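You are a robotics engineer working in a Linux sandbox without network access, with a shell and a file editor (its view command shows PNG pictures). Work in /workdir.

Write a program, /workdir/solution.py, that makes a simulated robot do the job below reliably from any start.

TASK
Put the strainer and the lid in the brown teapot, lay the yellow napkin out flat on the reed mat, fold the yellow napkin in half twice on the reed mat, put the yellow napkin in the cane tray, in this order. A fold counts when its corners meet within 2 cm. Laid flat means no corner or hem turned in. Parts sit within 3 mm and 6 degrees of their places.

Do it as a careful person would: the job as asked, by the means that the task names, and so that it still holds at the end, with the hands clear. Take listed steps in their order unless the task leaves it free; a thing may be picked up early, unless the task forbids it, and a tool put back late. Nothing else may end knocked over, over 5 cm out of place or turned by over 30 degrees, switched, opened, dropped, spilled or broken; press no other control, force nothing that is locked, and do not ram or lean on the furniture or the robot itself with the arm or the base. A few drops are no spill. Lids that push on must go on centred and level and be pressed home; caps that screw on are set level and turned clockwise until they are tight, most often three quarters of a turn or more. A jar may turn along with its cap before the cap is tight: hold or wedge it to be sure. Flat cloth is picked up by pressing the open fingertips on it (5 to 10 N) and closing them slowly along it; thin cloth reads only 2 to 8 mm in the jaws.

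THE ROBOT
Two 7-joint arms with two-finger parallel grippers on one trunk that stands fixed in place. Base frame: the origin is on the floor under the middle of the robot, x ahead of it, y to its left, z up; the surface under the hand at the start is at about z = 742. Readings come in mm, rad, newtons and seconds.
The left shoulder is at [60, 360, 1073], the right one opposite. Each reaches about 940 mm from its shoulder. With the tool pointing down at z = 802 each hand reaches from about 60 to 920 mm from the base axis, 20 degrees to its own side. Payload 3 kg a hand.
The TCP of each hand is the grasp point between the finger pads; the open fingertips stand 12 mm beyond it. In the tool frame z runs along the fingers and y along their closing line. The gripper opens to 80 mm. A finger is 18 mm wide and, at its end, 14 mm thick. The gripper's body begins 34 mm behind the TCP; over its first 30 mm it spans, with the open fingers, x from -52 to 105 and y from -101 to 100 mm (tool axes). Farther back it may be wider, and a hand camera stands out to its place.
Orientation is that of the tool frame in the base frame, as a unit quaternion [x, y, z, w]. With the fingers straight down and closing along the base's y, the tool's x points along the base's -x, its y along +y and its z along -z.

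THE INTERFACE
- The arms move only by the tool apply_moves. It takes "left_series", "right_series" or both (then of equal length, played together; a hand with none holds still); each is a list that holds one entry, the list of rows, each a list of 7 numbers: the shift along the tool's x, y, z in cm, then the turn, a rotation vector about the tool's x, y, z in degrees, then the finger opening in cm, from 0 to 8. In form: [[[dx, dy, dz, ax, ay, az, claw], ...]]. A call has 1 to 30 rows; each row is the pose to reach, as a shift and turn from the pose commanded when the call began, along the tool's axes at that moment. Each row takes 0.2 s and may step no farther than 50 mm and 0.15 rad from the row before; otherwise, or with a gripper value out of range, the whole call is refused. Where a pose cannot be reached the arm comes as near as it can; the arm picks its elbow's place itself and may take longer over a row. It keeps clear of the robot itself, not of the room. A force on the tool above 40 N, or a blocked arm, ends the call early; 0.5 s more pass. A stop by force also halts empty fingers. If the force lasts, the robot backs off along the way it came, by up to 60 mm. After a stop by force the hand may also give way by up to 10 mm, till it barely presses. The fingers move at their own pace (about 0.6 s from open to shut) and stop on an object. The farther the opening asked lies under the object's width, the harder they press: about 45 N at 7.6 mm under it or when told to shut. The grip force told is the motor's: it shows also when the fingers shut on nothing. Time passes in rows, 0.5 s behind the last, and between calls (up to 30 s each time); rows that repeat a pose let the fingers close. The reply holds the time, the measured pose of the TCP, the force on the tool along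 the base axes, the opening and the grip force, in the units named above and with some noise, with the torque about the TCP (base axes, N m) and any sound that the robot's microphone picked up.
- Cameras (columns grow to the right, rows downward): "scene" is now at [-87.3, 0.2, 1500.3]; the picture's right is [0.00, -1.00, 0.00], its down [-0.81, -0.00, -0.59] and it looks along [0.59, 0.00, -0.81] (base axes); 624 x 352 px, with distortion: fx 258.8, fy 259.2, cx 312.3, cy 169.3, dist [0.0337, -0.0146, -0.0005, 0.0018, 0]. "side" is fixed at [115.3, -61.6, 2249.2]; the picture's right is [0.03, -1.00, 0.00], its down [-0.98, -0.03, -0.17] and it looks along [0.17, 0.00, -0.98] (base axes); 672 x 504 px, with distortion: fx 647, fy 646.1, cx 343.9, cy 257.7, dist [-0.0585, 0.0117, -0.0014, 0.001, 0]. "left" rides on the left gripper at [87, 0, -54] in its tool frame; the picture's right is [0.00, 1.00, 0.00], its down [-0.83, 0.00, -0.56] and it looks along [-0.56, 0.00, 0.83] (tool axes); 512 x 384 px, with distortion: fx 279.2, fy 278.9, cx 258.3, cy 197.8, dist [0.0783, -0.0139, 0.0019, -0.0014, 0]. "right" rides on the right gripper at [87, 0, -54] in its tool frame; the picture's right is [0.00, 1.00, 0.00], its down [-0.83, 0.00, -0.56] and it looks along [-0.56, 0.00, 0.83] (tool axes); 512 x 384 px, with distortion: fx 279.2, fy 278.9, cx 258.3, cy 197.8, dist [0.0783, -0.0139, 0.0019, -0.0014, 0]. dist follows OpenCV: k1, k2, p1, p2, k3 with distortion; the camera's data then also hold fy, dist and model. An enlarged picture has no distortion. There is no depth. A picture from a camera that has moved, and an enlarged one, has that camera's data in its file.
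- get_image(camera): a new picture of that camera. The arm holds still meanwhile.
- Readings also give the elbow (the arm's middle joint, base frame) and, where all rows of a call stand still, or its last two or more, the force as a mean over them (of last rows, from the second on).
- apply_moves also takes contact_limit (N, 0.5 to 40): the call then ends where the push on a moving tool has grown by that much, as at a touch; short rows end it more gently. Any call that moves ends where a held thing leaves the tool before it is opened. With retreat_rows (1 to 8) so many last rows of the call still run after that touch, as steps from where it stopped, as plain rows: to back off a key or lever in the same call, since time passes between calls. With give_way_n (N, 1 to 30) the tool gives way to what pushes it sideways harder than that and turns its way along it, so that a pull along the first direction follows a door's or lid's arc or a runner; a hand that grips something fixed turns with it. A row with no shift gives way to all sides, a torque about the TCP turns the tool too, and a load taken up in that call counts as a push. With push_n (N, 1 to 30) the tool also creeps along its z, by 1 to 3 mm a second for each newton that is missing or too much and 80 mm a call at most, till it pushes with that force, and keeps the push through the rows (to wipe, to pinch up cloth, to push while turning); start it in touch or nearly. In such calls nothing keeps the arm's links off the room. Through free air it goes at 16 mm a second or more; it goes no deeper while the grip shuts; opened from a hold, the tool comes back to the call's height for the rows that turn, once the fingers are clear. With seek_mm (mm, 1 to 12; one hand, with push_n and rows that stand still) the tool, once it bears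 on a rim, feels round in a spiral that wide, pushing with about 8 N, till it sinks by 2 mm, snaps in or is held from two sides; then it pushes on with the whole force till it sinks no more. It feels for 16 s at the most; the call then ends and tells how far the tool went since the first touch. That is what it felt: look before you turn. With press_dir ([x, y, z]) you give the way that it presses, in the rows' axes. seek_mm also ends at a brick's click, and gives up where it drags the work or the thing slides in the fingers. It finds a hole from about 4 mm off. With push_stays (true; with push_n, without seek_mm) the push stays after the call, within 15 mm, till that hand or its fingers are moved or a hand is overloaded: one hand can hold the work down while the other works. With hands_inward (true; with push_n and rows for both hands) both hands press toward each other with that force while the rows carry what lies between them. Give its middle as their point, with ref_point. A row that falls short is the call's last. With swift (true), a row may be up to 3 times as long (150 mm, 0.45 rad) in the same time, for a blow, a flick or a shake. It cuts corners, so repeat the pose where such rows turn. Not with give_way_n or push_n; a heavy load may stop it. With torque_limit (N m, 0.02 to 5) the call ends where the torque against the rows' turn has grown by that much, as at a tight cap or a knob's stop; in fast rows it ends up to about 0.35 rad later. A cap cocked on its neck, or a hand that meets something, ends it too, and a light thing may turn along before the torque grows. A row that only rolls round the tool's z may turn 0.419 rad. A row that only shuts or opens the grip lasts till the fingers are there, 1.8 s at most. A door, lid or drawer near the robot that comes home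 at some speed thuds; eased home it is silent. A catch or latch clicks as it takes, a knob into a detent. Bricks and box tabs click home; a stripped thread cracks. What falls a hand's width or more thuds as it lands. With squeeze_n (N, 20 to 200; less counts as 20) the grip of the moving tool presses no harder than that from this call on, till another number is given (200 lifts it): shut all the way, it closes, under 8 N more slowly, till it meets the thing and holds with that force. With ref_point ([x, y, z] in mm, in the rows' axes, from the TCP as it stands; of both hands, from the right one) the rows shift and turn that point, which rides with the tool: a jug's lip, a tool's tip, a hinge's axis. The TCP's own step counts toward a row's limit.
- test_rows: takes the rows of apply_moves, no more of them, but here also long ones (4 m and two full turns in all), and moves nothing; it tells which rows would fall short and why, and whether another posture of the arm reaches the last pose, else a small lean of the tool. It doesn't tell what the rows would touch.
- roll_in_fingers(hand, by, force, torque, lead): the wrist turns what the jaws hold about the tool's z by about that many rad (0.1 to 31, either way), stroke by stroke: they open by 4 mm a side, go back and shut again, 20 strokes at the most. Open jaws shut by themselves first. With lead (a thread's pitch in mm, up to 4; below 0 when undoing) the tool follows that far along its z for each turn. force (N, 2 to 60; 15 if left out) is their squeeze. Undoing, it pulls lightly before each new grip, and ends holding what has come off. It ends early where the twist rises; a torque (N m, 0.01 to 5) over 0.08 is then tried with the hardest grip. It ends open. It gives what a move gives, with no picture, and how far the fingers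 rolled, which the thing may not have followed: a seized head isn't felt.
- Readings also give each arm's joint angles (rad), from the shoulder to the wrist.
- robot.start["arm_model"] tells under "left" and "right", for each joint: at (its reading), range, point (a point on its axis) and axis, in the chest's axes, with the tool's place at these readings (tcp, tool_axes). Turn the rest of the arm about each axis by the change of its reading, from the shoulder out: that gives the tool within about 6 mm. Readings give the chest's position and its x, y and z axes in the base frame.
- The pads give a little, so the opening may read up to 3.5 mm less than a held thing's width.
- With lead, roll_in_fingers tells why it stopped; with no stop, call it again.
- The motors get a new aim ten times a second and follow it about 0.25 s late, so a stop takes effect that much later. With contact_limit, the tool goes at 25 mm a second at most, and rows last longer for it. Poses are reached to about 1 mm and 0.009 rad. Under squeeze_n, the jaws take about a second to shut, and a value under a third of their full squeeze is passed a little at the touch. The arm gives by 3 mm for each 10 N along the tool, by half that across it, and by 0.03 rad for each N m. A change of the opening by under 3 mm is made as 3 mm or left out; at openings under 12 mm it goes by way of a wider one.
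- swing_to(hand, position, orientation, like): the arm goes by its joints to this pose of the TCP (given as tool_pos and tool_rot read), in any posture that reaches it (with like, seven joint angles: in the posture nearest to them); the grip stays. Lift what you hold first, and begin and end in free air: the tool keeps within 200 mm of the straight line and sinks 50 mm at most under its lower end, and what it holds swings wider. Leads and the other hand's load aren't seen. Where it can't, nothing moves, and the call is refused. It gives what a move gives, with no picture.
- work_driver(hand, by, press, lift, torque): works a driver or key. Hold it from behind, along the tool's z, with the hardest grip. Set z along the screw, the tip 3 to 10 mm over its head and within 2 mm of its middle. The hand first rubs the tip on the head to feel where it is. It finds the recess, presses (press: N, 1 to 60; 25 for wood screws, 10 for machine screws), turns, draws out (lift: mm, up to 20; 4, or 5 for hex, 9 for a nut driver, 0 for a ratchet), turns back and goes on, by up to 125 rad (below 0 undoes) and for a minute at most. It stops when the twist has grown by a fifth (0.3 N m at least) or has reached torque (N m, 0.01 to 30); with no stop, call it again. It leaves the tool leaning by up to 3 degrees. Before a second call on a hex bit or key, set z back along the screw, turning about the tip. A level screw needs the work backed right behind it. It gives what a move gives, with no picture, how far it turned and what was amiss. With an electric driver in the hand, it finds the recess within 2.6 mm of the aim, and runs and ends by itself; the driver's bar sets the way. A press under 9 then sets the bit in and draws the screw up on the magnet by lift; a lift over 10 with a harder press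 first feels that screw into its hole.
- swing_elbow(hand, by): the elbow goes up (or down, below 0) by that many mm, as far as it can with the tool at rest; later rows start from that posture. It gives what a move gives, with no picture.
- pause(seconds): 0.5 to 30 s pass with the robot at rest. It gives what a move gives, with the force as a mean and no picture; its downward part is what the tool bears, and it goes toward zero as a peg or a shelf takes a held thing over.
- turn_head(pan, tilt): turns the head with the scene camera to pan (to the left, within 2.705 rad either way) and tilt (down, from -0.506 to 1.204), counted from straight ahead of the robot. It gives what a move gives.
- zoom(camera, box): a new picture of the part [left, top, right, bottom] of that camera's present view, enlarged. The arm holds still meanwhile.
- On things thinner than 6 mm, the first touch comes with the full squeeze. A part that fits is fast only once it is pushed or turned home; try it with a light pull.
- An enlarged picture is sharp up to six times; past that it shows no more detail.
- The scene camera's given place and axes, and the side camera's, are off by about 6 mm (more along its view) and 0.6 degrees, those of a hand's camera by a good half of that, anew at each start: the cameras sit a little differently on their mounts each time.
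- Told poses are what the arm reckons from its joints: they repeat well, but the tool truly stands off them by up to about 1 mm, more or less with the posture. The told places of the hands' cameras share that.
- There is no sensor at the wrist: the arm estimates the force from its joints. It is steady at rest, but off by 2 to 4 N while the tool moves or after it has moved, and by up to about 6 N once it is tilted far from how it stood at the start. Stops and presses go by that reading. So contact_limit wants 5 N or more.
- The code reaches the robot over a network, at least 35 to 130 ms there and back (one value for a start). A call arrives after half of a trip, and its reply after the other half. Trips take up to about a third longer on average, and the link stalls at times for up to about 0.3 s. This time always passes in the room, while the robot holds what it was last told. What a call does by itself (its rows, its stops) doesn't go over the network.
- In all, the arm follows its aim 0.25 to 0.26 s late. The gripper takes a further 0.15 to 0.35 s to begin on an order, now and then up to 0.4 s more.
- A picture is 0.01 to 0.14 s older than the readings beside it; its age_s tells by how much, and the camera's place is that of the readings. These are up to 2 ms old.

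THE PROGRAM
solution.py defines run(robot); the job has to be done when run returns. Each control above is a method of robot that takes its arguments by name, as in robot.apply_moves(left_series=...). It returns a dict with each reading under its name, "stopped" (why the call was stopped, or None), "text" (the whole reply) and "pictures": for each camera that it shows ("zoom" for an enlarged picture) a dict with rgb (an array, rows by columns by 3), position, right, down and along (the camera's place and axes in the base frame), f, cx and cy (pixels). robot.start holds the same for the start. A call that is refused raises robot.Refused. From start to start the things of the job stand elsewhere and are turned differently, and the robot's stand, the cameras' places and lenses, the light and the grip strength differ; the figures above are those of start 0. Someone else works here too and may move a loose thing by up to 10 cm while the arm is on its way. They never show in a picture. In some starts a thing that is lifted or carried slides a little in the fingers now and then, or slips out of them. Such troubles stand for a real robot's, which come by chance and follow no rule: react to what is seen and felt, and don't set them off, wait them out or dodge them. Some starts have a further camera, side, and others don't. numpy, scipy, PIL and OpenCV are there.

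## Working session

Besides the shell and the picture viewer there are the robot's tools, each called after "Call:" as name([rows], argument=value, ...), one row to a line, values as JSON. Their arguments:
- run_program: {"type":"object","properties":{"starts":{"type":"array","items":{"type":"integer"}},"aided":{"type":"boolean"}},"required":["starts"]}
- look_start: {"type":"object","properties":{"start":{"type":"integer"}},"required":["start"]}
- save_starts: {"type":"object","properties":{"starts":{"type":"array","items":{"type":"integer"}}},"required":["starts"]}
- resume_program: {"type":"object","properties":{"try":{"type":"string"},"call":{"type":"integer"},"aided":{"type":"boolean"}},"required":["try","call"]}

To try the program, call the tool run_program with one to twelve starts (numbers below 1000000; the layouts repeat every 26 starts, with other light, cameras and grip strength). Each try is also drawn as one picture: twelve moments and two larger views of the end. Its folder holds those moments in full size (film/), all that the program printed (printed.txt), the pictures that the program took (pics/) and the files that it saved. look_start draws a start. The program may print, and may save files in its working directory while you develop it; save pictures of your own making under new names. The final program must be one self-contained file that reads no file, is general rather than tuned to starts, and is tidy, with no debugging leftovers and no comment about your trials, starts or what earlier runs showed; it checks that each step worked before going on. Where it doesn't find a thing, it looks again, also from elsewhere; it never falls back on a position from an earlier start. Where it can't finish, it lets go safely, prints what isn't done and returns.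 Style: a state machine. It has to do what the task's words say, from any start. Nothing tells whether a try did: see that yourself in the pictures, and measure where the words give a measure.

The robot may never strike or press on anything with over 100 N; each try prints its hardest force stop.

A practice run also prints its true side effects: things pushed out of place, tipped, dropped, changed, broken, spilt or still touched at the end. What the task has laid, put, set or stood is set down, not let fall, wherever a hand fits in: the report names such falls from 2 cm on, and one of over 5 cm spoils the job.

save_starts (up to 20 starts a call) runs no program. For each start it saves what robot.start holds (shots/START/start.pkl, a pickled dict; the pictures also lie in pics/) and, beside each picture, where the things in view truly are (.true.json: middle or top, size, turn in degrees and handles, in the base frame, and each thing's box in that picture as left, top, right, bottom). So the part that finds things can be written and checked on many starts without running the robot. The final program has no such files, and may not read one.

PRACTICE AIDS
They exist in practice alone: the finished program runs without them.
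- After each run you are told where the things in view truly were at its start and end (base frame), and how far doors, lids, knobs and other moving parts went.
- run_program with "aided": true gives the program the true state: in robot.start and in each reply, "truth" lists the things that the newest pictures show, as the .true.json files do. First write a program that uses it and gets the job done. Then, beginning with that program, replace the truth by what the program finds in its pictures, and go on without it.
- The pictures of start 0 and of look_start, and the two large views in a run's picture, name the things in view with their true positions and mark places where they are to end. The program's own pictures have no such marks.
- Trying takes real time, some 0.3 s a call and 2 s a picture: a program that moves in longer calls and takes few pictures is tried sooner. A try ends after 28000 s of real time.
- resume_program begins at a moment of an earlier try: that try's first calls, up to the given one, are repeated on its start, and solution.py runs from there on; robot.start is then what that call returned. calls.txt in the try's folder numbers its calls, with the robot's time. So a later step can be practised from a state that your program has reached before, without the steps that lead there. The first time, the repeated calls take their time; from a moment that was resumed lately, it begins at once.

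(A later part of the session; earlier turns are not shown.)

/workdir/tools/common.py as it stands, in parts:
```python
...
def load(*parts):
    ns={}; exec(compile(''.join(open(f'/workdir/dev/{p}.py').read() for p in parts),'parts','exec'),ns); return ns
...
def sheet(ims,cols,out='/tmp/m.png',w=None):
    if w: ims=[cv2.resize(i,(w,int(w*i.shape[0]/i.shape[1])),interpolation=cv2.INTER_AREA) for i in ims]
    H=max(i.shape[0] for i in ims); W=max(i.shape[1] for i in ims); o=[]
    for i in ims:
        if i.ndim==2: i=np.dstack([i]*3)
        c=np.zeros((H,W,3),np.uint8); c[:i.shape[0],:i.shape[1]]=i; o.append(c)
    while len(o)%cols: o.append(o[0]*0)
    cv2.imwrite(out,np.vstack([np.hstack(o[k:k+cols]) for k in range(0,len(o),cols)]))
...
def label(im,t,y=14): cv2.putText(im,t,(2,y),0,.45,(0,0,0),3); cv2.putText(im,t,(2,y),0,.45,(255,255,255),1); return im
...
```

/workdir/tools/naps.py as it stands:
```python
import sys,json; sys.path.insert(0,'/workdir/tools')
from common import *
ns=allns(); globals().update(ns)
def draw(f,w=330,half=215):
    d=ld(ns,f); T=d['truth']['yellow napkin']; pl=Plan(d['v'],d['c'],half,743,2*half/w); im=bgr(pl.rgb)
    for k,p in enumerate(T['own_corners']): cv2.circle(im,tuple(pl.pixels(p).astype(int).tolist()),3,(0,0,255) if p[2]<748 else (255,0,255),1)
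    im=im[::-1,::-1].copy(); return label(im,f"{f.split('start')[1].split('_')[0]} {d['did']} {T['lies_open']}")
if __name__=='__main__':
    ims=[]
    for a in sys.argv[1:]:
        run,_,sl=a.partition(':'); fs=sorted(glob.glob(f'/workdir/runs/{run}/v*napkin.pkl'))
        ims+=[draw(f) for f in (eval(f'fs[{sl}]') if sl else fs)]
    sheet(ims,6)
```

```bash
cd /workdir; ls runs | sed 's/_start.*//' | sort | uniq -c; ls -la --time-style=full-iso dev/*.py | awk '{print $6,substr($7,1,5),$9}' | sort; cat dev/e4.py dev/x2.py dev/x3.py dev/x4.py dev/x5.py | cut -c1-260
```

```text
      1 003
      6 004
      4 005
      9 006
      1 007
     12 008
     12 009
      1 010
      1 011
      1 012
      1 013
      1 014
      1 015
      8 016
     12 017
     12 018
      1 019
     12 020
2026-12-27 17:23 dev/e1.py
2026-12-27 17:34 dev/e2.py
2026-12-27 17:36 dev/base0.py
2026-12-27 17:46 dev/e3.py
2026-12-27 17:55 dev/e4.py
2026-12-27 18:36 dev/d_draw.py
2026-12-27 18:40 dev/e5.py
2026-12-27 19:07 dev/d_log.py
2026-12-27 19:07 dev/e6.py
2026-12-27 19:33 dev/d_job.py
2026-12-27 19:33 dev/d_resume.py
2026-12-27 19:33 dev/x1.py
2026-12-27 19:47 dev/x2.py
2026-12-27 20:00 dev/x3.py
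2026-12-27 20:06 dev/x4.py
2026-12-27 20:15 dev/x5.py
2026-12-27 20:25 dev/t1.py
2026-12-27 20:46 dev/p_head.py
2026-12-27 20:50 dev/x_until.py
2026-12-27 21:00 dev/p_shapes.py
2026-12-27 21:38 dev/x_film.py
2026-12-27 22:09 dev/d_trace.py
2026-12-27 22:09 dev/p_core.py
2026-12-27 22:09 dev/p_job.py
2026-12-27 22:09 dev/p_outline.py
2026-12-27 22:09 dev/p_teapot.py
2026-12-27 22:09 dev/x_again.py
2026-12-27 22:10 dev/p_cloth.py
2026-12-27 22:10 dev/p_eyes.py
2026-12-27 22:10 dev/p_fold.py
MAT=742.
def snap(arms,tag,P):
    v=View(arms.call('get_image',camera='left')['pictures']['left']); u=v.pixels(P); r=55*v.focal[0]/((P-v.position)@v.axes[2])
    box=np.array([u[0]-r*4/3,u[1]-r,u[0]+r*4/3,u[1]+r]); box=np.clip(box,0,[512,384,512,384])
    z=arms.call('zoom',camera='left',box=[int(x) for x in box])['pictures']['zoom']['rgb']
    cv2.imwrite(f'snap{NCALL[0]:03d}_{tag}.png',z[:,:,::-1]); state(arms,tag,['right'])
def run(robot):
    note_truth(robot.start); arms=Arms(robot)
    arms.move({'right':[(at([450,-450],1000),tool(45),40)],'left':[(at([380,150],900),tool(-90,25),80),(at([372,30],800),tool(-90,25),80)]})
    snap(arms,'stand',at([372,-80],750)); arms.call('pause',seconds=2); snap(arms,'stand2',at([372,-80],750))
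    q=np.array([628.,-81.]); P=at(q,755)
    # pinch on the far hem at its corner, closing along x; the left camera looks along the hem
    arms.move({'left':[(at([380,100],900),),(at([635,90],900),),(at([635,70],800),tool(-90,25))],'right':[(at([500,-300],900),),(at(q,830),tool(90)),(at(q,758),)]})
    snap(arms,'pre',P)
    arms.move({'right':[(at(q,753),)]},step=3); snap(arms,'down',P)
    arms.move({'right':[(None,None,20)]}); snap(arms,'half',P)
    arms.move({'right':[(None,None,0)]}); snap(arms,'shut',P)
    arms.move({'right':[(at(q,785),)]}); snap(arms,'up',P)
    arms.move({'right':[(at(q,759),)]}); snap(arms,'back',P)
    arms.move({'right':[(None,None,40)]}); snap(arms,'open',P)
    arms.move({'right':[(at(q,820),)]}); snap(arms,'clear',P)
    arms.move({'right':[(at(q+[-15,0],757),None,40),(at(q+[55,0],757),),(at(q+[55,0],820),)]},step=20); snap(arms,'swept',P)
    arms.call('pause',seconds=2); snap(arms,'later',P)
def probe(j,h,q,yaw,w,mode,F,tilt=0,layers=2):
    arms=j.arms; z=j.touch(q,tilt)+1.5*(layers-1); R=tool(yaw,tilt); t=NOW[0]
    arms.move({h:[To(at(q,z+30),R,w),To(at(q,z+3),step=14)]})
    f0=arms.force(h)[2]
    if mode=='pos':
        arms.move({h:[To(at(q,z-F*.3),step=3)]}); f1=arms.force(h)[2]; z1=arms.pose(h)[0][2]
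        arms.move({h:[To(claw=0),To()]})
    elif mode=='slow':
        arms.move({h:[To(at(q,z-F*.3),step=3)]}); f1=arms.force(h)[2]; z1=arms.pose(h)[0][2]
        arms.move({h:[To(claw=c) for c in np.linspace(w,0,int(w/4)+1)[1:]]})
    else:
        arms.move({h:[To(),To(),To(),To(),To()]+[To(claw=c) for c in np.linspace(w,0,int(w/5)+1)[1:]]+[To(),To()]},push_n=F); f1=arms.force(h)[2]; z1=arms.pose(h)[0][2]
    a=(arms.opening(h),arms.grip(h),arms.force(h)[2])
    arms.move({h:[To(at(q,z+22),claw=0,step=8)]},rest=2)
    log('PROBE',q.round(),yaw,w,mode,F,'f0',f0,'f1',f1,'dz',round(z1-z,1),a,'->',arms.opening(h),arms.grip(h),f'{NOW[0]-t:.1f}s',truth_text())
    v=View(arms.call('get_image',camera=h)['pictures'][h]); u=v.pixels(at(q,z))
    im=arms.call('zoom',camera=h,box=[int(u[0]-130),int(u[1]-110),int(u[0]+130),min(384,int(u[1]+85))])['pictures']['zoom']['rgb']; cv2.imwrite(f'snap{NCALL[0]:03d}_{mode}{F}w{w}o{arms.opening(h)}.png',im[:,:,::-1])
    arms.move({h:[To(at(q,z-0.5),step=8),To(claw=min(80,w+8)),To(),To(),To(at(q,z+30))]})
def run(robot):
    j=Job(resumed(robot)); j.layers=0; a=eval(which()); arms=j.arms
    C=np.array(TRUTH['yellow napkin']['own_corners'])[:,:2]; r,l=C[:2].mean(0),C[2:].mean(0)
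    arms.move({'left':[To(at([520,450],1000),tool(0))],'right':[To(at([520,-100],900),tool(0))]})
    for f,inset,yaw,w,mode,F in a:
        C=np.array(TRUTH['yellow napkin']['own_corners'])[:,:2]; r,l=C[:2].mean(0),C[2:].mean(0)
        probe(j,'right',r+(l-r)*f+[inset,0],yaw,w,mode,F)
    j.c=(r+l)/2+[70,0]; j.see()
def hsnap(arms,h,tag):
    im=arms.call('get_image',camera=h)['pictures'][h]['rgb']; cv2.imwrite(f'snap{NCALL[0]:03d}_{tag}.png',im[:,:,::-1]); log(tag,arms.opening(h),arms.grip(h),truth_text())
def run(robot):
    j=Job(resumed(robot)); j.layers=0; a=eval(which()); arms=j.arms; h='right'
    C=np.array(TRUTH['yellow napkin']['own_corners'])[:,:2]; r,l=C[:2].mean(0),C[2:].mean(0); u=unit(l-r)
    m=(r+l)/2-across(u)*a['inset']; R=tool(heading(u)-90); z=j.touch(m,0)+1.5
    arms.move({'left':[To(at([480,330],900),tool(-90,35))],h:[To(at(m,z+90),R,a['w']),To(at(m,z+30)),To(at(m,z+3),step=14)]})
    for F in a['F']:
        w=a['w']; arms.move({h:[To()]*5+[To(claw=c) for c in np.linspace(w,0,int(w/5)+1)[1:]]+[To(),To()]},push_n=F); log(F,arms.force(h),arms.opening(h),arms.pose(h)[0][2]-z)
        arms.move({h:[To(at(m,z+2),claw=0,step=3),To(),To(at(m,z+22),step=8)]},rest=2); hsnap(arms,h,'pinched')
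        if arms.opening(h)>2.5: break
        arms.move({h:[To(at(m,z-0.5),step=8),To(claw=80),To(),To(),To(at(m,z+12),step=6),To(claw=w),To(at(m,z+2),step=6)]})
    d=-u; end=m+d*60; x0=end-d*220; half=145
    arms.move({h:[To(at(m,MAT+half+26),step=25),To(at(x0,MAT+half+26),step=30)]},rest=1); snap(arms,'hang',at(x0,820))
    arms.move({h:[To(at(x0+d*80,MAT+half-18),step=35),To(at(x0+d*155,MAT+half*.5),step=35),To(at(end-d*12,MAT+30),step=35),To(at(end,MAT+21),step=8)]}); snap(arms,'laid',at(end,760))
    arms.move({h:[To(claw=24),To(),To(at(end,MAT+120),step=25)]}); snap(arms,'let go',at(end,760),120)
    j.c=end-d*50; o=j.see()
    arms.move({'left':[To(at([480,330],1000),tool(0))],h:[To(at(end,MAT+120),R,60),To(at(end,MAT+50))]}); hsnap(arms,h,'above')
    arms.move({h:[To(at(end,MAT+21),step=12),To(claw=0),To()]}); arms.move({h:[To(at(end-d*10,MAT+45),step=12)]},rest=1); hsnap(arms,h,'regrip')
    t=j.mat+[-18-45+a['inset']-72,-350]; R=tool(0); e=t+[0,-48]; s=e+[0,170]
    arms.move({h:[To(at(end-d*70,MAT+half+50),step=30),To(at(s,MAT+half+50),R,step=35),To(at(s-[0,40],MAT+half+5),step=30),To(at(e+[0,60],MAT+85),step=30),To(at(e+[0,8],MAT+36),step=30),To(at(e,MAT+24),step=8)]})
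    snap(arms,'in tray',at(e,760))
    arms.move({h:[To(claw=24),To(),To(at(e+[0,0],MAT+30),step=8),To(at(e+[0,-25],MAT+32),step=10),To(at(e+[0,-25],MAT+120),step=25),To(at(e+[100,-150],MAT+300))]})
    snap(arms,'end',at(t,760),200)
def push(j,pts,by,dz=-0.6,step=25):
    arms=j.arms; G={h:Grip(q,-SIDE[h]*90,0,60,0) for h,q in pts.items()}
    j.hover(G); z=MAT+1.5+12+dz
    arms.move({h:[To(at(q,z),step=3),To(at(q+by,z),step=step),To(at(q+by,z+30))] for h,q in pts.items()})
def run(robot):
    j=Job(resumed(robot)); j.layers=0; a=eval(which()); arms=j.arms
    o=j.see(); Q=o.quad(); Q=np.roll(Q,-int(np.argmin(Q@[1,1])),0)   # near right, far right, far left, near left
    if a=='comb':
        by=np.array([j.mat[0]+220+75-Q[1][0],0])
        push(j,{'left':Q[2]+[-110,-35],'right':Q[1]+[-110,35]},by); log('out',truth_text())
        j.c=j.c+by; o=j.see()
        push(j,{'left':Q[3]+by+[60,-45],'right':Q[0]+by+[60,45]},-by,step=10); j.c=j.c-by; o=j.see()
        G={h:Grip(q,-SIDE[h]*90,0,44,np.zeros(2)) for h,q in zip(HANDS,(Q[3]+[40,-35],Q[0]+[40,35]))}
        j.pinch(G); P={h:G[h].spot+[150,0] for h in G}
        arms.move({h:[To(at(P[h],MAT+360))] for h in G},rest=2); snap(arms,'hang',at((P['left']+P['right'])/2,900))
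        for k,(dx,dz,n) in enumerate(((0,140,4),(60,0,4),(120,0,4))):
            S={h:[] for h in G}
            for h in G:
                p,R=arms.aim[h]
                S[h]=arms.rows(h,[(p+(np.array([dx,0,dz]) if i%2==0 else 0),R,0) for i in range(2*n)]+[(p,R,0)]*3)
            t=NOW[0]; r=arms.call('apply_moves',left_series=[S['left']],right_series=[S['right']],swift=True); log('shake',dx,dz,NOW[0]-t,r['stopped'],[arms.opening(h) for h in G])
            snap(arms,f'shaken{dx}-{dz}',at((P['left']+P['right'])/2,900))
        arms.move({h:[To(at(P[h]+[60,0],MAT+290)),To(at(P[h]+[-20,0],MAT+220),step=38),To(at(P[h]+[-150,0],MAT+70),step=38),To(at(P[h]+[-200,0],MAT+20),step=25),To(claw=40)] for h in G})
        j.c=j.c+[-50,0]; j.see()
def pair(m,hd,span,tilt,z):
    return {h:(at(m+SIDE[h]*along(hd)*span/2,z),tool(hd+90+SIDE[h]*90,tilt)) for h in HANDS}
def fold(j,m,hd,span,tilt,w,F,hd2,dr,centre,layers):
    arms=j.arms; lift=FINGERTIP*np.cos(np.radians(tilt))+9*np.sin(np.radians(tilt)); z=MAT+1.5*layers+lift
    def go(*stops,claw=None,**o):
        W={h:[] for h in HANDS}
        for (mm,a,sp,zz,step) in stops:
            for h,(p,R) in pair(mm,a,sp,tilt,zz).items(): W[h].append(To(p,R,claw,step))
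        return arms.move(W,**o)
    go((m,hd,340,z+110,45),(m,hd,span,z+35,35),(m,hd,span,z+3,14),claw=w); t=NOW[0]
    d=[np.sin(np.radians(tilt)),0,np.cos(np.radians(tilt))]; R=arms.aim['left'][1]; d=(R.T@-UP).tolist()
    arms.move({h:[To()]*5+[To(claw=c) for c in np.linspace(w,0,int(w/6)+1)[1:]]+[To(),To()] for h in HANDS},push_n=F,press_dir=d); state(arms,f'pressed {NOW[0]-t:.1f}')
    go((m,hd,span,z+2,3),(m,hd,span,z+2,3),(m,hd,span,z+22,8),claw=0,rest=2); state(arms,'lifted'); log(truth_text())
    L=145-w/2+2; top=MAT+lift+L; d=-across(along(hd2))*dr; end=centre+d*(L/2); 
    prof=[(0,25),(40,12),(130,-6),(190,-28),(235,-62),(262,-L+25),(275,-L+8)]; x0=end-d*prof[-1][0]
    n=int(abs(hd2-hd)/8)+1
    go((m,hd,span,top+25,25),*[(m+(x0-m)*f,hd+(hd2-hd)*f,span,top+25,35) for f in np.linspace(0,1,n+1)[1:]],rest=1); snap(arms,'hang',at(x0,820))
    go(*[(x0+d*s,hd2,span,top+dz,35 if s<260 else 15) for s,dz in prof[1:]]); log('laid',truth_text())
    go((end,hd2,span,top-L+8,10),(end,hd2,span,top-L+8,10),(end,hd2,span,top-L+60,20),(end,hd2,340,top,45),claw=24)
    j.c=centre; return end,d
def run(robot):
    j=Job(resumed(robot)); j.layers=0; a=eval(which()); arms=j.arms
    o=j.see(); Q=o.quad(); Q=np.roll(Q,-int(np.argmin(Q@[1,1])),0)
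    l,r=(Q[2]+Q[3])/2,(Q[0]+Q[1])/2; centre=np.clip([560,0],j.mat-50,j.mat+50); j.note('fold1',[l,r])
    fold(j,(l+r)/2,heading(l-r),dist(l,r)-46,0,44,5,a['h1'],a['dir'],centre,1); o=j.see()
    box=cv2.boxPoints(cv2.minAreaRect(o.edge.astype(np.float32))).astype(float); m=box.mean(0)
    sides=sorted([box[1]-box[0],box[2]-box[1]],key=np.linalg.norm); hd=heading(sides[0])%180; span=np.linalg.norm(sides[0])-40; log('box',m,hd,span,np.linalg.norm(sides[1]))
    arms.move({h:[To(p,R)] for h,(p,R) in pair(m,hd,340,15,880).items()}); ok=[]
    for h2 in (hd,90,(hd+90)/2):
      for t in (5,10,15,20,25,30):
        if arms.clear({h:[pair(m,h2,340,t,880)[h],pair(m,h2,span,t,760)[h]] for h in HANDS}): ok.append((h2,t)); break
    log(ok); j.note('fold2',[m])
    fold(j,m,hd,span,ok[0][1]+3,70,14,90,1,centre,2); j.see()
```

```bash
cd /workdir; cat tools/common.py tools/folds.py; python3 - <<'E'
import pickle,glob
f=sorted(glob.glob('/workdir/runs/020_start46/v*check_fold*.pkl'))[0]
d=pickle.load(open(f,'rb')); print(d['truth']['yellow napkin'])
E
ls runs/020_start46 | head -80
```

```text
import sys, glob, pickle, numpy as np, cv2, re
def load(*parts):
    ns={}; exec(compile(''.join(open(f'/workdir/dev/{p}.py').read() for p in parts),'parts','exec'),ns); return ns
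def mkview(ns,d):
    v=ns['View'].__new__(ns['View']); v.__dict__.update(d); v.rgb=v.rgb.astype(np.float32); return v
def sheet(ims,cols,out='/tmp/m.png',w=None):
    if w: ims=[cv2.resize(i,(w,int(w*i.shape[0]/i.shape[1])),interpolation=cv2.INTER_AREA) for i in ims]
    H=max(i.shape[0] for i in ims); W=max(i.shape[1] for i in ims); o=[]
    for i in ims:
        if i.ndim==2: i=np.dstack([i]*3)
        c=np.zeros((H,W,3),np.uint8); c[:i.shape[0],:i.shape[1]]=i; o.append(c)
    while len(o)%cols: o.append(o[0]*0)
    cv2.imwrite(out,np.vstack([np.hstack(o[k:k+cols]) for k in range(0,len(o),cols)]))
np.set_printoptions(precision=2, suppress=True, linewidth=200)
def allns(): return load('p_head','p_core','p_shapes','p_outline','p_eyes','p_teapot','p_cloth','p_fold','p_job')
def C(T,n): t=T[n]; return np.array(t.get('centre') or t['top'],float)
def bgr(rgb): return np.clip(rgb[:,:,::-1],0,255).astype(np.uint8).copy()
def label(im,t,y=14): cv2.putText(im,t,(2,y),0,.45,(0,0,0),3); cv2.putText(im,t,(2,y),0,.45,(255,255,255),1); return im
def ld(ns,f): d=pickle.load(open(f,'rb')); d['v']=mkview(ns,d['view']); return d
import sys; sys.path.insert(0,'/workdir/tools')
from naps import *
ims=[]; n=int(sys.argv[2]); W=int(sys.argv[3])
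for run in sorted(sum((glob.glob(f'/workdir/runs/{a}*') for a in sys.argv[1].split(',')),[])):
    fs=sorted(glob.glob(run+'/v*napkin.pkl')); did=[pickle.load(open(f,'rb'))['did'] for f in fs]
    for k in range(1,len(fs)):
        if did[k]=='fold_once' and did[k-1]!='fold_once':
            row=[draw(fs[k-1],W,185),draw(fs[k],W,185)]+[draw(fs[j],W,115) for j in range(k+1,min(k-1+n,len(fs))) if did[j] in('fold_again','stow') and did[j-1] in('fold_once','fold_again') and did[j]!=did[j-1]]
            ims+=(row+[row[0]*0]*n)[:n]
sheet(ims,int(sys.argv[4]))
{'name': 'yellow napkin', 'centre': [509.0, -131.0, 744.0], 'corners': [[431.0, 9.0, 744.0], [346.0, -106.0, 753.0], [584.0, -275.0, 752.0], [670.0, -158.0, 743.0]], 'top_z': 757.0, 'own_corners': [[669.0, -163.0, 743.0], [670.0, -158.0, 743.0], [431.0, 9.0, 744.0], [430.0, 4.0, 743.0]], 'lies_open': 0.5}
calls.txt
film
film.png
log.txt
memo0011_find_part.pkl
memo0051_find_part.pkl
memo0081_spread.pkl
memo0093_spread.pkl
memo0105_spread.pkl
memo0112_spread.pkl
memo0118_spread.pkl
memo0125_spread.pkl
memo0131_spread.pkl
memo0135_spread.pkl
memo0144_check_fold.pkl
memo0154_check_fold.pkl
memo0166_check_fold.pkl
memo0177_check_stowed.pkl
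memo0179_spread.pkl
memo0192_spread.pkl
memo0205_spread.pkl
memo0217_spread.pkl
pics
printed.txt
solution.py
v0001_survey_scene.pkl
v0003_survey_right.pkl
v0005_survey_right.pkl
v0007_survey_left.pkl
v0009_survey_left.pkl
v0011_survey_right.pkl
v0013_find_part_left.pkl
v0016_pick_part_right.pkl
v0019_pick_part_right.pkl
v0023_pick_part_right.pkl
v0026_pick_part_left.pkl
v0029_pick_part_left.pkl
v0037_pick_part_right.pkl
v0040_pick_part_right.pkl
v0045_seat_part_right.pkl
v0051_check_seat_right.pkl
v0053_find_part_left.pkl
v0056_pick_part_left.pkl
v0059_pick_part_left.pkl
v0067_pick_part_right.pkl
v0070_pick_part_right.pkl
v0075_seat_part_right.pkl
v0081_check_seat_right.pkl
v0083_spread_napkin.pkl
v0095_spread_napkin.pkl
v0107_spread_napkin.pkl
v0114_spread_napkin.pkl
v0120_spread_napkin.pkl
v0127_spread_napkin.pkl
v0133_spread_napkin.pkl
v0137_spread_napkin.pkl
v0146_check_fold_napkin.pkl
v0158_check_fold_napkin.pkl
v0168_check_fold_napkin.pkl
v0179_check_stowed_napkin.pkl
v0181_spread_napkin.pkl
v0195_spread_napkin.pkl
v0208_spread_napkin.pkl
v0219_spread_napkin.pkl
```

```bash
cd /workdir; ls runs/003* runs/004_start0 runs/005* runs/006* runs/007* runs/01[0-5]* | head -220 | tr '\n' ' '; echo; cat dev/e3.py | cut -c1-240 | head -100
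```

```text
runs/003_start0: calls.txt film film.png pics printed.txt solution.py  runs/004_start0: calls.txt film film.png pics printed.txt solution.py  runs/005_start0: calls.txt film film.png pics printed.txt solution.py  runs/005_start1: calls.txt film film.png pics printed.txt solution.py  runs/005_start3: calls.txt film film.png pics printed.txt solution.py  runs/005_start4: calls.txt film film.png pics printed.txt solution.py  runs/006_start0: calls.txt film film.png log.txt look003.pkl look013.pkl look023.pkl look033.pkl look043.pkl pics plan0.png plan1.png plan2.png plan3.png plan4.png printed.txt solution.py  runs/006_start1: calls.txt film film.png log.txt look003.pkl look013.pkl look023.pkl look034.pkl look045.pkl pics plan0.png plan1.png plan2.png plan3.png plan4.png printed.txt solution.py  runs/006_start10: calls.txt film film.png log.txt look003.pkl look013.pkl look023.pkl look033.pkl look043.pkl pics plan0.png plan1.png plan2.png plan3.png plan4.png printed.txt solution.py  runs/006_start11: calls.txt film film.png log.txt look003.pkl look013.pkl look023.pkl look033.pkl look043.pkl pics plan0.png plan1.png plan2.png plan3.png plan4.png printed.txt solution.py  runs/006_start3: calls.txt film film.png log.txt look003.pkl look013.pkl look023.pkl look033.pkl look043.pkl pics plan0.png plan1.png plan2.png plan3.png plan4.png printed.txt solution.py  runs/006_start5: calls.txt film film.png log.txt look003.pkl look013.pkl look023.pkl look033.pkl look043.pkl pics plan0.png plan1.png plan2.png plan3.png plan4.png printed.txt solution.py  runs/006_start7: calls.txt film film.png log.txt look003.pkl look013.pkl look024.pkl look035.pkl look043.pkl pics plan0.png plan1.png plan2.png plan3.png plan4.png printed.txt solution.py  runs/006_start8: film film.png log.txt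 pics printed.txt solution.py  runs/006_start9: calls.txt film film.png log.txt look003.pkl look013.pkl look024.pkl look035.pkl look046.pkl pics plan0.png plan1.png plan2.png plan3.png plan4.png printed.txt solution.py  runs/007_start9: calls.txt film film.png log.txt pics printed.txt snap003_stand.png snap006_stand2.png snap009_pre.png snap012_down.png snap015_half.png 
TABLE=740.; MAT=742.
def look(arms,c,half=260):
    hand='left' if c[1]>0 else 'right'; other='right' if hand=='left' else 'left'
    yaw=0; R=tool(yaw,-24); cam=at([min(c[0]-10,640),c[1]],1170); p=cam-R@[87,0,-54]
    ways={hand:[(at(arms.aim[hand][0],max(arms.aim[hand][0][2],860)),),(p,R,80)],
          other:[(at(arms.aim[other][0],max(arms.aim[other][0][2],860)),),(at([450,c[1]+SIDE[other]*430],1000),tool(-SIDE[other]*45),80)]}
    ok=arms.move(ways)
    v=View(arms.call('get_image',camera=hand)['pictures'][hand])
    uv=v.pixels([at(np.array(c[:2])+half*np.array(s),MAT) for s in((1,1),(1,-1),(-1,1),(-1,-1))])
    lo=np.maximum(uv.min(0),0); hi=np.minimum(uv.max(0),v.size)
    z=View(arms.call('zoom',camera=hand,box=[int(x) for x in (*lo,*hi)])['pictures']['zoom'])
    pl=Plan(z,c,half+40,MAT+1)
    f=pl.rgb.astype(np.float32)+4; s=(np.minimum(f[...,0],f[...,1]*1.5)-f[...,2])/(f[...,0]+f[...,2])
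    m=((cv2.GaussianBlur(s,(0,0),0.8)>0.36)&pl.seen).astype(np.uint8)
    m[pl.points(np.stack(np.meshgrid(np.arange(m.shape[1]),np.arange(m.shape[0])),-1))[...,1]<TRUTH['reed mat']['top'][1]-225]=0
    m=cv2.morphologyEx(m,cv2.MORPH_OPEN,np.ones((3,3),np.uint8))
    cs=cv2.findContours(m,cv2.RETR_EXTERNAL,cv2.CHAIN_APPROX_NONE)[0]; C=max(cs,key=cv2.contourArea)
    P=pl.points(C[:,0]); im=pl.rgb[:,:,::-1].copy()
    pickle.dump(dict(view=z.__dict__,truth=TRUTH['yellow napkin'],c=c,mat=TRUTH['reed mat']),open(f'look{NCALL[0]:03d}.pkl','wb'))
    return P,pl,im,cv2.contourArea(C)
def leg(P,i,sg,tol=3.5):
    n=len(P); best=8
    for k in range(12,min(n//2,420),2):
        Q=P[(i+sg*np.arange(4,k))%n]; d=unit(Q[-1]-Q[0])
        if np.abs((Q-Q[0])@across(d)).max()>tol: break
        best=k
    return P[(i+sg*best)%n]
def pinch(arms,grips,var):
    # grips: hand -> (xy, yaw, tilt, width, z)
    pre={}
    for h,(q,yaw,tilt,w,z) in grips.items():
        zz=z+FINGERTIP*np.cos(np.radians(tilt))+9*abs(np.sin(np.radians(tilt)))
        pre[h]=[(at(q,zz+70),tool(yaw,tilt),w),(at(q,zz+5),)]
    ok=arms.move(pre); state(arms,f'pre {ok}',grips)
    if var%3==0:
        arms.move({h:[(None,)] for h in grips},rest=2,push_n=6); state(arms,'push',grips)
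        arms.move({h:[(None,None,0)] for h in grips},push_n=6); state(arms,'shut',grips)
    elif var%3==1:
        arms.move({h:[(arms.aim[h][0]-UP*5,)] for h in grips},step=3); state(arms,'down',grips)
        arms.move({h:[(None,None,0)] for h in grips}); state(arms,'shut',grips)
    else:
        arms.move({h:[(None,)] for h in grips},rest=2,push_n=6); state(arms,'push',grips)
        arms.move({h:[(None,None,0)] for h in grips}); state(arms,'shut',grips)
    arms.move({h:[(arms.aim[h][0]+UP*3,),(None,),(arms.aim[h][0]+UP*40,)] for h in grips}); state(arms,'lifted',grips)
    return all(arms.opening(h)>0.8 for h in grips)
def drop(arms,hs):
    arms.move({h:[(None,None,45)] for h in hs})
def run(robot):
    note_truth(robot.start); arms=Arms(robot); mat=np.array(TRUTH['reed mat']['top']); c=np.array(TRUTH['yellow napkin']['centre'])
    var=START; log('variant',var%3)
    surf=lambda q: MAT if (abs(q-mat[:2])<220).all() else TABLE
    for it in range(5):
        P,pl,im,area=look(arms,c); T=np.array(TRUTH['yellow napkin']['own_corners']); cen=P.mean(0); state(arms,f'look {it} area {area}',[])
        cands=[]
        for t in T:
            i=np.argmin(np.linalg.norm(P-t[:2],axis=1))
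            if dist(P[i],t[:2])<10 and t[2]<750:
                idx=(i+np.arange(-12,13))%len(P); i=idx[np.argmax((P[idx]-(P[(i-20)%len(P)]+P[(i+20)%len(P)])/2)@unit(P[i]-(P[(i-20)%len(P)]+P[(i+20)%len(P)])/2))]
                a,b=leg(P,i,1),leg(P,i,-1); ang=abs(wrap(heading(a-P[i])-heading(b-P[i])))
                log('  corner',P[i],t,round(dist(a,P[i])),round(dist(b,P[i])),round(ang))
                cv2.circle(im,tuple(int(x) for x in pl.pixels(P[i])),4,(0,0,255),1)
                if 70<ang<110: cands+= [(dist(a,P[i]),P[i],a,b),(dist(b,P[i]),P[i],b,a)]
        cv2.imwrite(f'plan{it}.png',im[::-1,::-1])
        if TRUTH['yellow napkin']['lies_open']>0.95 or it==4: break
        cands.sort(key=lambda x:-x[0])
        if it>0 and cands and cands[0][0]>125:
            L,C,E,O=cands[0]; d=unit(E-C); n=across(d); n*=np.sign(n@(O-C))
            full=L>245; L=min(L,285)
            qs=[C+d*14+n*14,C+d*(L-(14 if full else 10))+n*14]
            qs.sort(key=lambda q:-(q[1]+0.01*q[0])); hd=heading(qs[0]-qs[1]); span=dist(*qs); tilt=15 if span<200 else 0
            log('two',qs,hd,span)
            if not pinch(arms,{'left':(qs[0],hd-180,tilt,40,surf(qs[0])),'right':(qs[1],hd,tilt,40,surf(qs[1]))},var):
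                drop(arms,HANDS); continue
            m0=(qs[0]+qs[1])/2; yc=np.clip(0,mat[1]-60,mat[1]+60); xn=mat[0]-220+30
            way=[(at(m0,MAT+200),hd),(at([xn+300,yc],MAT+(310 if full else 350)),90),(at([xn+130,yc],MAT+110),90),(at([xn+50,yc],MAT+35),90),(at([xn,yc],MAT+20),90)]
            W={}
            for h in HANDS:
                W[h]=[]
                for p,a in way:
                    q=p+SIDE[h]*at(along(a),0)*span/2; W[h].append((q,arms.leaned(h,q,tool(a-180 if h=='left' else a,tilt))))
            ok=arms.move({h:w[:2] for h,w in W.items()},rest=2); state(arms,f'hang {ok}')
            arms.call('get_image',camera='scene')
            ok=arms.move({h:w[2:] for h,w in W.items()},step=35); state(arms,f'laid {ok}')
            drop(arms,HANDS); c=at([xn+140,yc],MAT)
        else:
            if cands and it>0:
                k=max(cands,key=lambda k:dist(k[1],cen)); C=k[1]; d=unit(unit(k[2]-C)+unit(k[3]-C))
            else:
                C=P[np.argmax(np.linalg.norm(P-cen,axis=1))]; near=P[np.linalg.norm(P-C,axis=1)<35]; d=unit(near.mean(0)-C)
            q=C+d*22; b=arms.bearing('left',q); yaw=b+(heading(d)-b+90)%180-90
            log('one',q,yaw)
            if not pinch(arms,{'left':(q,yaw,0,48,surf(q))},var):
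                drop(arms,['left']); continue
            x=min(mat[0]-40,560); y0=max(mat[1]-130,-170)
            way=[at(q,1000),at([x,y0],1165),at([x,y0+200],900),at([x,y0+340],790),at([x,y0+430],765)]
            W=[(p,arms.leaned('left',p,tool(yaw if k==0 else -10))) for k,p in enumerate(way)]
            ok=arms.move({'left':W[:2],'right':[(at([400,-520],1050),tool(0))]},rest=2); state(arms,f'hang {ok}',['left'])
            ok=arms.move({'left':W[2:]}); state(arms,f'laid {ok}',['left'])
            drop(arms,['left']); c=at([x,y0+220],MAT)
```

```bash
cd /workdir; python3 - <<'E'
import sys; sys.path.insert(0,'tools')
from common import *
fs=sorted(glob.glob('runs/007_start9/snap*.png')); print(fs)
sheet([label(cv2.imread(f),f.split('/')[-1]) for f in fs[2:]],3,w=520)
E
cat runs/007_start9/log.txt | cut -c1-250; for r in 010 011 012 013 014 015; do echo == $r; ls runs/$r*/ | tr '\n' ' '; cat runs/$r*/log.txt | cut -c1-260 | head -30; done
```

```text
['runs/007_start9/snap003_stand.png', 'runs/007_start9/snap006_stand2.png', 'runs/007_start9/snap009_pre.png', 'runs/007_start9/snap012_down.png', 'runs/007_start9/snap015_half.png', 'runs/007_start9/snap018_shut.png', 'runs/007_start9/snap021_up.png', 'runs/007_start9/snap024_back.png', 'runs/007_start9/snap027_open.png', 'runs/007_start9/snap030_clear.png', 'runs/007_start9/snap033_swept.png', 'runs/007_start9/snap036_later.png']
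[3 69s 224] stand R [ 450.4 -449.8  999. ] F[-0.4  0.9  1.6] o40.1 g0.1 ([[363, -105, 758], [457, 98, 758], [589, 155, 741], [641, -95, 743]], 0.67)
[6 72s 228] stand2 R [ 450.8 -450.5  998.7] F[ 0.1  0.  -0.5] o40.1 g0.0 ([[363, -105, 758], [457, 98, 758], [589, 155, 741], [641, -95, 743]], 0.67)
[9 76s 237] pre R [628.7 -80.2 758.2] F[0.2 0.  1.7] o40.1 g0.1 ([[363, -105, 758], [457, 98, 758], [589, 155, 741], [641, -95, 743]], 0.67)
[12 77s 243] down R [629.  -79.7 755.6] F[-0.5 -1.1  4.9] o40.1 g0.1 ([[363, -105, 758], [457, 98, 758], [589, 155, 741], [642, -95, 743]], 0.67)
[15 83s 263] half R [629.2 -79.3 755.5] F[-1.4 -0.7  5.7] o20.4 g0.5 ([[371, -110, 758], [458, 97, 758], [588, 156, 741], [638, -94, 743]], 0.67)
[18 89s 286] shut R [629.2 -79.2 755.5] F[ 0.1 -1.2  5.3] o2.7 g3.9 ([[378, -115, 758], [457, 98, 758], [588, 157, 741], [630, -94, 743]], 0.67)
[21 90s 292] up R [628.4 -80.2 785. ] F[-0.4 -0.4 -0.5] o2.4 g3.7 ([[377, -115, 757], [457, 98, 758], [588, 157, 741], [629, -95, 773]], 0.67)
[24 91s 298] back R [628.5 -80.  759.3] F[-1.6 -0.9 -0.4] o2.4 g3.3 ([[377, -115, 757], [457, 98, 758], [588, 157, 741], [629, -95, 747]], 0.67)
[27 93s 303] open R [628.5 -80.  759.4] F[-1.7 -0.8 -0.4] o40.5 g0.0 ([[377, -115, 757], [457, 98, 758], [588, 157, 741], [644, -97, 744]], 0.68)
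[30 94s 307] clear R [628.  -80.1 819.3] F[-0.1 -0.4  1. ] o40.5 g0.1 ([[377, -115, 757], [457, 98, 758], [588, 157, 741], [644, -97, 744]], 0.68)
[33 97s 316] swept R [683.3 -79.9 820.5] F[-0.9 -1.8 -0.7] o40.5 g0.1 ([[377, -115, 757], [457, 98, 758], [588, 157, 741], [654, -96, 743]], 0.69)
[36 100s 321] later R [683.6 -79.9 820.6] F[-1.  -1.8 -0.8] o40.5 g0.1 ([[377, -115, 757], [457, 98, 758], [588, 157, 741], [654, -96, 743]], 0.69)
== 010
calls.txt film film.png log.txt look002.pkl look016.pkl look030.pkl pics plan01.png plan02.png plan03.png printed.txt snap010_hang.png snap013_laid.png snap024_hang.png snap027_laid.png solution.py [0 0s 426] EXP dict(dir=1,inset=24,slope=240)
[2 146s 428] RESULT start area 100 open 0.99 [[407, -226, 744], [701, -230, 745], [703, 64, 743], [411, 66, 745]]
[2 146s 428] DO mid1 [[554.0, 44.0], [557.0, -199.0]]
[7 156s 466] PINCH took 4.0 [(-0.5, 6.3), (0.2, 5.0)] [(1.7, 38.6), (1.7, 39.5)]
[10 159s 487] hang open 0.08 [[388, -227, 762], [389, -228, 763], [388, 65, 764], [388, 61, 765]]
[13 163s 506] laid open 0.49 [[494, -226, 745], [497, -228, 743], [500, 69, 743], [496, 65, 746]]
[16 168s 518] RESULT mid1 area 51 open 0.5 [[494, -226, 745], [497, -228, 743], [500, 69, 743], [495, 65, 746]]
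[16 168s 518] DO mid2 [[567.0, -77.0]]
[22 177s 539] PINCH took 3.4 [(0.3, 7.5)] [(1.7, 37.5)]
[24 180s 552] hang open 0.16 [[510, 91, 753], [559, -26, 743], [549, 69, 746], [513, 108, 755]]
[27 184s 569] laid open 0.29 [[500, -16, 743], [558, -51, 743], [568, 64, 748], [493, -17, 749]]
[30 188s 579] RESULT mid2 area 29 open 0.29 [[499, -16, 743], [558, -51, 743], [568, 64, 748], [492, -17, 748]]
== 011
calls.txt film film.png log.txt look036.pkl pics plan01.png printed.txt snap007_pos6w44o2.0.png snap014_slow6w44o2.7.png snap020_push9w44o1.7.png snap027_pos6w70o3.1.png snap033_push15w70o3.1.png solution.py [0 0s 69] EXP [(.5,135,0,44,'pos',6),(.5,14,0,44,'slow',6),(.25,14,0,44,'push',9),(.75,14,0,70,'pos',6),(.5,14,0,70,'push',15)]
[5 178s 91] PROBE [632. -80.] 0 44 pos 6 f0 2.2 f1 1.7 dz -1.2 (2.0, 38.9, np.float64(3.2)) -> 2.0 39.2 6.7s open 0.46 [[516, -218, 745], [519, -222, 743], [515, 65, 743], [512, 61, 746]]
[12 200s 161] PROBE [521. -79.] 0 44 slow 6 f0 1.4 f1 3.3 dz -0.8 (2.7, 38.7, np.float64(3.9)) -> 2.7 38.9 14.4s open 0.45 [[497, -207, 745], [500, -212, 743], [493, 52, 743], [490, 47, 746]]
[18 219s 242] PROBE [ 513. -147.] 0 44 push 9 f0 1.6 f1 8.9 dz -0.6 (4.1, 5.6, np.float64(8.9)) -> 1.7 38.8 12.0s open 0.47 [[488, -194, 743], [494, -213, 743], [495, 56, 743], [493, 51, 746]]
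[25 231s 291] PROBE [506. -14.] 0 70 pos 6 f0 2.4 f1 11.4 dz -1.0 (6.5, 18.7, np.float64(10.7)) -> 3.1 6.0 10.2s open 0.43 [[479, -202, 744], [483, -207, 743], [487, 13, 743], [494, 9, 744]]
[31 247s 366] PROBE [499. -76.] 0 70 push 15 f0 1.5 f1 14.2 dz -1.1 (3.4, 11.5, np.float64(14.2)) -> 3.1 10.9 13.0s open 0.4 [[464, -164, 744], [468, -172, 743], [468, 12, 745], [470, 6, 751]]
[36 253s 388] RESULT start area 49 open 0.48 [[481, -208, 744], [486, -215, 743], [485, 52, 745], [486, 46, 752]]
== 012
calls.txt film film.png log.txt look014.pkl pics plan01.png printed.txt snap005_pinched.png snap008_hang.png snap010_laid.png snap012_let go.png snap016_above.png snap019_regrip.png snap021_in tray.png snap023_end.png solution.py [0 0s 9] EXP dict(inset=66,w=76)
[2 173s 18] [ 1.  -0.1  2.5]
[5 178s 44] pinched 1.7 35.8 open 0.46 [[493, -225, 744], [497, -229, 743], [502, 62, 746], [495, 36, 747]]
[8 181s 63] hang open 0.2 [[491, 40, 760], [624, -58, 743], [596, 90, 753], [504, 67, 777]]
[10 184s 79] laid open 0.32 [[492, 0, 750], [632, -61, 743], [579, 85, 750], [491, -23, 757]]
[12 186s 88] let go open 0.33 [[492, 0, 750], [632, -61, 743], [579, 85, 750], [491, -23, 756]]
[14 190s 93] RESULT start area 32 open 0.33 [[492, 0, 750], [632, -61, 743], [579, 85, 750], [491, -23, 756]]
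[16 192s 97] above 59.8 0.1 open 0.33 [[492, 0, 750], [632, -61, 743], [579, 85, 750], [491, -23, 756]]
[19 196s 116] regrip 1.7 39.2 open 0.31 [[491, -1, 750], [632, -61, 743], [578, 85, 750], [491, -24, 756]]
[21 202s 151] in tray open 0.34 [[498, -375, 755], [648, -347, 742], [576, -288, 743], [488, -395, 763]]
[23 206s 166] end open 0.34 [[498, -375, 755], [648, -347, 742], [576, -287, 743], [487, -394, 763]]
== 013
calls.txt film film.png log.txt look017.pkl pics plan01.png printed.txt snap004_pinched.png snap008_pinched.png snap011_hang.png snap013_laid.png snap015_let go.png snap019_above.png snap022_regrip.png snap024_in tray.png snap026_end.png solution.py [0 0s 9] EXP dict(inset=68,w=70,F=[14,20,8])
[2 183s 59] 14 [-0.1 -1.8 14. ] 4.8 -1.2999999999999545
[4 185s 73] pinched 2.4 39.2 open 0.39 [[495, -193, 745], [499, -198, 743], [503, 44, 743], [498, 40, 746]]
[6 200s 147] 20 [ 0.8 -0.4 18.3] 6.5 -1.2999999999999545
[8 202s 161] pinched 2.7 39.5 open 0.37 [[498, -190, 744], [502, -195, 743], [501, 34, 743], [498, 30, 746]]
[11 205s 185] hang open 0.07 [[505, 77, 792], [522, 72, 782], [497, 108, 787], [497, 112, 791]]
[13 208s 208] laid open 0.22 [[505, -43, 743], [526, -31, 744], [493, -29, 743], [495, -31, 746]]
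[15 210s 219] let go open 0.26 [[505, -43, 743], [525, -31, 744], [493, -28, 743], [494, -30, 745]]
[17 214s 225] RESULT start area 26 open 0.26 [[505, -43, 743], [525, -31, 744], [493, -28, 743], [494, -30, 745]]
[19 216s 230] above 59.8 0.1 open 0.26 [[505, -43, 743], [525, -31, 744], [493, -28, 743], [494, -30, 745]]
[22 220s 251] regrip 2.7 39.2 open 0.21 [[506, -38, 743], [527, -27, 744], [495, -30, 744], [496, -32, 747]]
[24 226s 286] in tray open 0.22 [[490, -414, 747], [508, -430, 746], [483, -405, 751], [483, -407, 754]]
[26 231s 300] end open 0.25 [[490, -414, 746], [508, -429, 746], [483, -404, 750], [483, -406, 752]]
== 014
calls.txt film film.png log.txt look002.pkl look007.pkl look010.pkl look014.pkl look031.pkl pics plan01.png plan02.png plan03.png plan04.png printed.txt snap022_hang.png snap024_shaken0-140.png snap026_shaken60-0.png snap028_shaken120-0.png solution.py [0 0s 228] EXP 'comb'
[2 98s 230] RESULT start area 92 open 0.9 [[370, -160, 743], [576, -105, 743], [628, 128, 743], [364, 91, 743]]
[4 105s 242] out open 0.92 [[456, -156, 744], [685, -106, 741], [744, 128, 741], [468, 117, 745]]
[5 109s 245]    TEXT ['left hand out of reach, approached as far as the arm can: row 15 (row 15: the arm is stretched; short by 14.0 mm and 0.07 rad)']
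[6 110s 247]    TEXT ['left hand out of reach, approached as far as the arm can: row 1 (row 1: the arm is stretched; short by 18.0 mm and 0.087 rad)']
[8 111s 250]    TEXT ['left hand out of reach, approached as far as the arm can: row 3 (row 3: the arm is stretched; short by 19.0 mm and 0.087 rad)']
[9 112s 252]    TEXT ['left hand out of reach, approached as far as the arm can: row 1 (row 1: the arm is stretched; short by 17.0 mm and 0.087 rad)']
[10 112s 253] RESULT start area 90 open 0.92 [[456, -156, 744], [685, -106, 741], [744, 128, 741], [468, 117, 745]]
[14 124s 274] RESULT start area 98 open 0.96 [[345, -159, 744], [634, -157, 743], [637, 129, 743], [355, 121, 746]]
[19 134s 294] PINCH took 4.0 [(0.0, 10.6), (0.4, 0.2)] [(2.0, 28.8), (2.0, 9.3)]
[22 137s 305] hang open 0.12 [[537, -160, 1054], [511, -145, 862], [528, 133, 859], [526, 115, 1069]]
[23 140s 318] shake 0 140 3.4000000000000057 None [1.7, 2.0]
[24 140s 320] shaken0-140 open 0.13 [[537, -160, 1054], [544, -145, 859], [559, 131, 857], [528, 113, 1067]]
[25 143s 328] shake 60 0 2.9000000000000057 None [2.0, 2.0]
[26 143s 330] shaken60-0 open 0.12 [[539, -161, 1053], [551, -153, 860], [550, 128, 853], [529, 113, 1066]]
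[27 147s 341] shake 120 0 3.8000000000000114 None [2.0, 2.3]
[28 147s 343] shaken120-0 open 0.19 [[536, -161, 1055], [574, -150, 863], [573, 129, 856], [528, 114, 1068]]
[31 155s 365] RESULT start area 82 open 0.79 [[378, -159, 743], [520, -111, 744], [570, 131, 744], [348, 117, 743]]
== 015
calls.txt film film.png log.txt look002.pkl look012.pkl look029.pkl pics plan01.png plan02.png plan03.png printed.txt snap008_hang.png snap023_hang.png solution.py [0 0s 62] EXP dict(h1=35,dir=-1)
[2 127s 64] RESULT start area 98 open 0.96 [[345, -159, 744], [634, -157, 743], [637, 129, 743], [355, 121, 746]]
[2 127s 64] DO fold1 [[497.0, 125.0], [491.0, -162.0]]
[4 137s 89] pressed 5.4 L [497.6 101.3 755.2] F[ 1.2 -0.1  5.2] o2.0 g27.0 R [ 492.1 -138.6  755.8] F[1.  0.1 3.5] o1.7 g26.0
[5 139s 96] lifted L [496.6 102.8 775.6] F[2.1 0.8 0.4] o2.0 g27.6 R [ 491.3 -139.9  775.2] F[ 0.1  0.4 -2. ] o1.7 g25.9
[5 139s 96] open 0.86 [[362, -161, 744], [618, -159, 743], [623, 130, 744], [372, 122, 746]]
[6 144s 118]    TEXT ['left hand out of reach, approached as far as the arm can: row 20 (row 20: the arm is stretched; short by 26.0 mm and 0.07 rad)']
[8 144s 121] hang open 0.09 [[512, -270, 757], [522, -262, 756], [747, -88, 758], [732, -98, 759]]
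[9 147s 140] laid open 0.49 [[432, -155, 743], [444, -156, 743], [678, 14, 744], [667, 10, 743]]
[12 155s 154] RESULT fold1 area 50 open 0.5 [[432, -155, 743], [444, -156, 743], [678, 14, 744], [667, 10, 743]]
[12 155s 154] box [517.8 -19.8] 126.21064732419683 106.4131402028815 300.0609712616393
[14 159s 159]    TEST False left hand would fall short: row 2 (row 2: the arm would meet the other arm; short by 22.0 mm and 0.0 rad; another posture of the arm reaches the last pose)
[15 159s 160]    TEST False left hand would fall short: row 2 (row 2: the arm would meet the other arm; short by 14.0 mm and 0.0 rad; another posture of the arm reaches the last pose)
[16 159s 160]    TEST True every row is in reach
[17 159s 161]    TEST True every row is in reach
[18 159s 162]    TEST True every row is in reach
[18 159s 162] [(126.21064732419683, 15), (90, 5), (108.10532366209841, 5)]
[18 159s 162] DO fold2 [[518.0, -20.0]]
[20 172s 208] pressed 9.4 L [487.3  23.4 757.3] F[ 1.6  2.7 14. ] o6.4 g7.3 R [550.7 -63.2 758.2] F[-0.8 -0.9 13.5] o8.7 g11.7
[21 174s 220] lifted L [485.3  23.3 775. ] F[ 2.   1.3 -1.1] o2.9 g29.7 R [547.6 -62.9 773.6] F[-0.5 -0.5 -1.4] o8.4 g10.4
[21 174s 220] open 0.39 [[453, -135, 743], [465, -135, 743], [653, -5, 746], [642, -6, 743]]
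[23 179s 249] hang open 0.08 [[287, -78, 752], [289, -88, 767], [310, -81, 751], [306, -69, 754]]
[24 185s 292] laid open 0.2 [[457, -82, 745], [471, -89, 743], [460, -81, 743], [458, -65, 746]]
[26 193s 311]    TEXT ['left hand out of reach, approached as far as the arm can: row 18 (row 18: joint 1 at its end (1 is at the shoulder); short by 13.0 mm and 0.07 rad)']
[27 198s 316]    SWING left 4.5s [ 2.9 -1.1 -1.6  1.3 -0.8  1.8  0.9] [ 0.6  0.5 -0.   1.4  0.1  1.6  0.4]
[29 199s 320] RESULT fold2 area 24 open 0.25 [[464, -89, 745], [478, -95, 743], [465, -87, 743], [463, -72, 746]]
```

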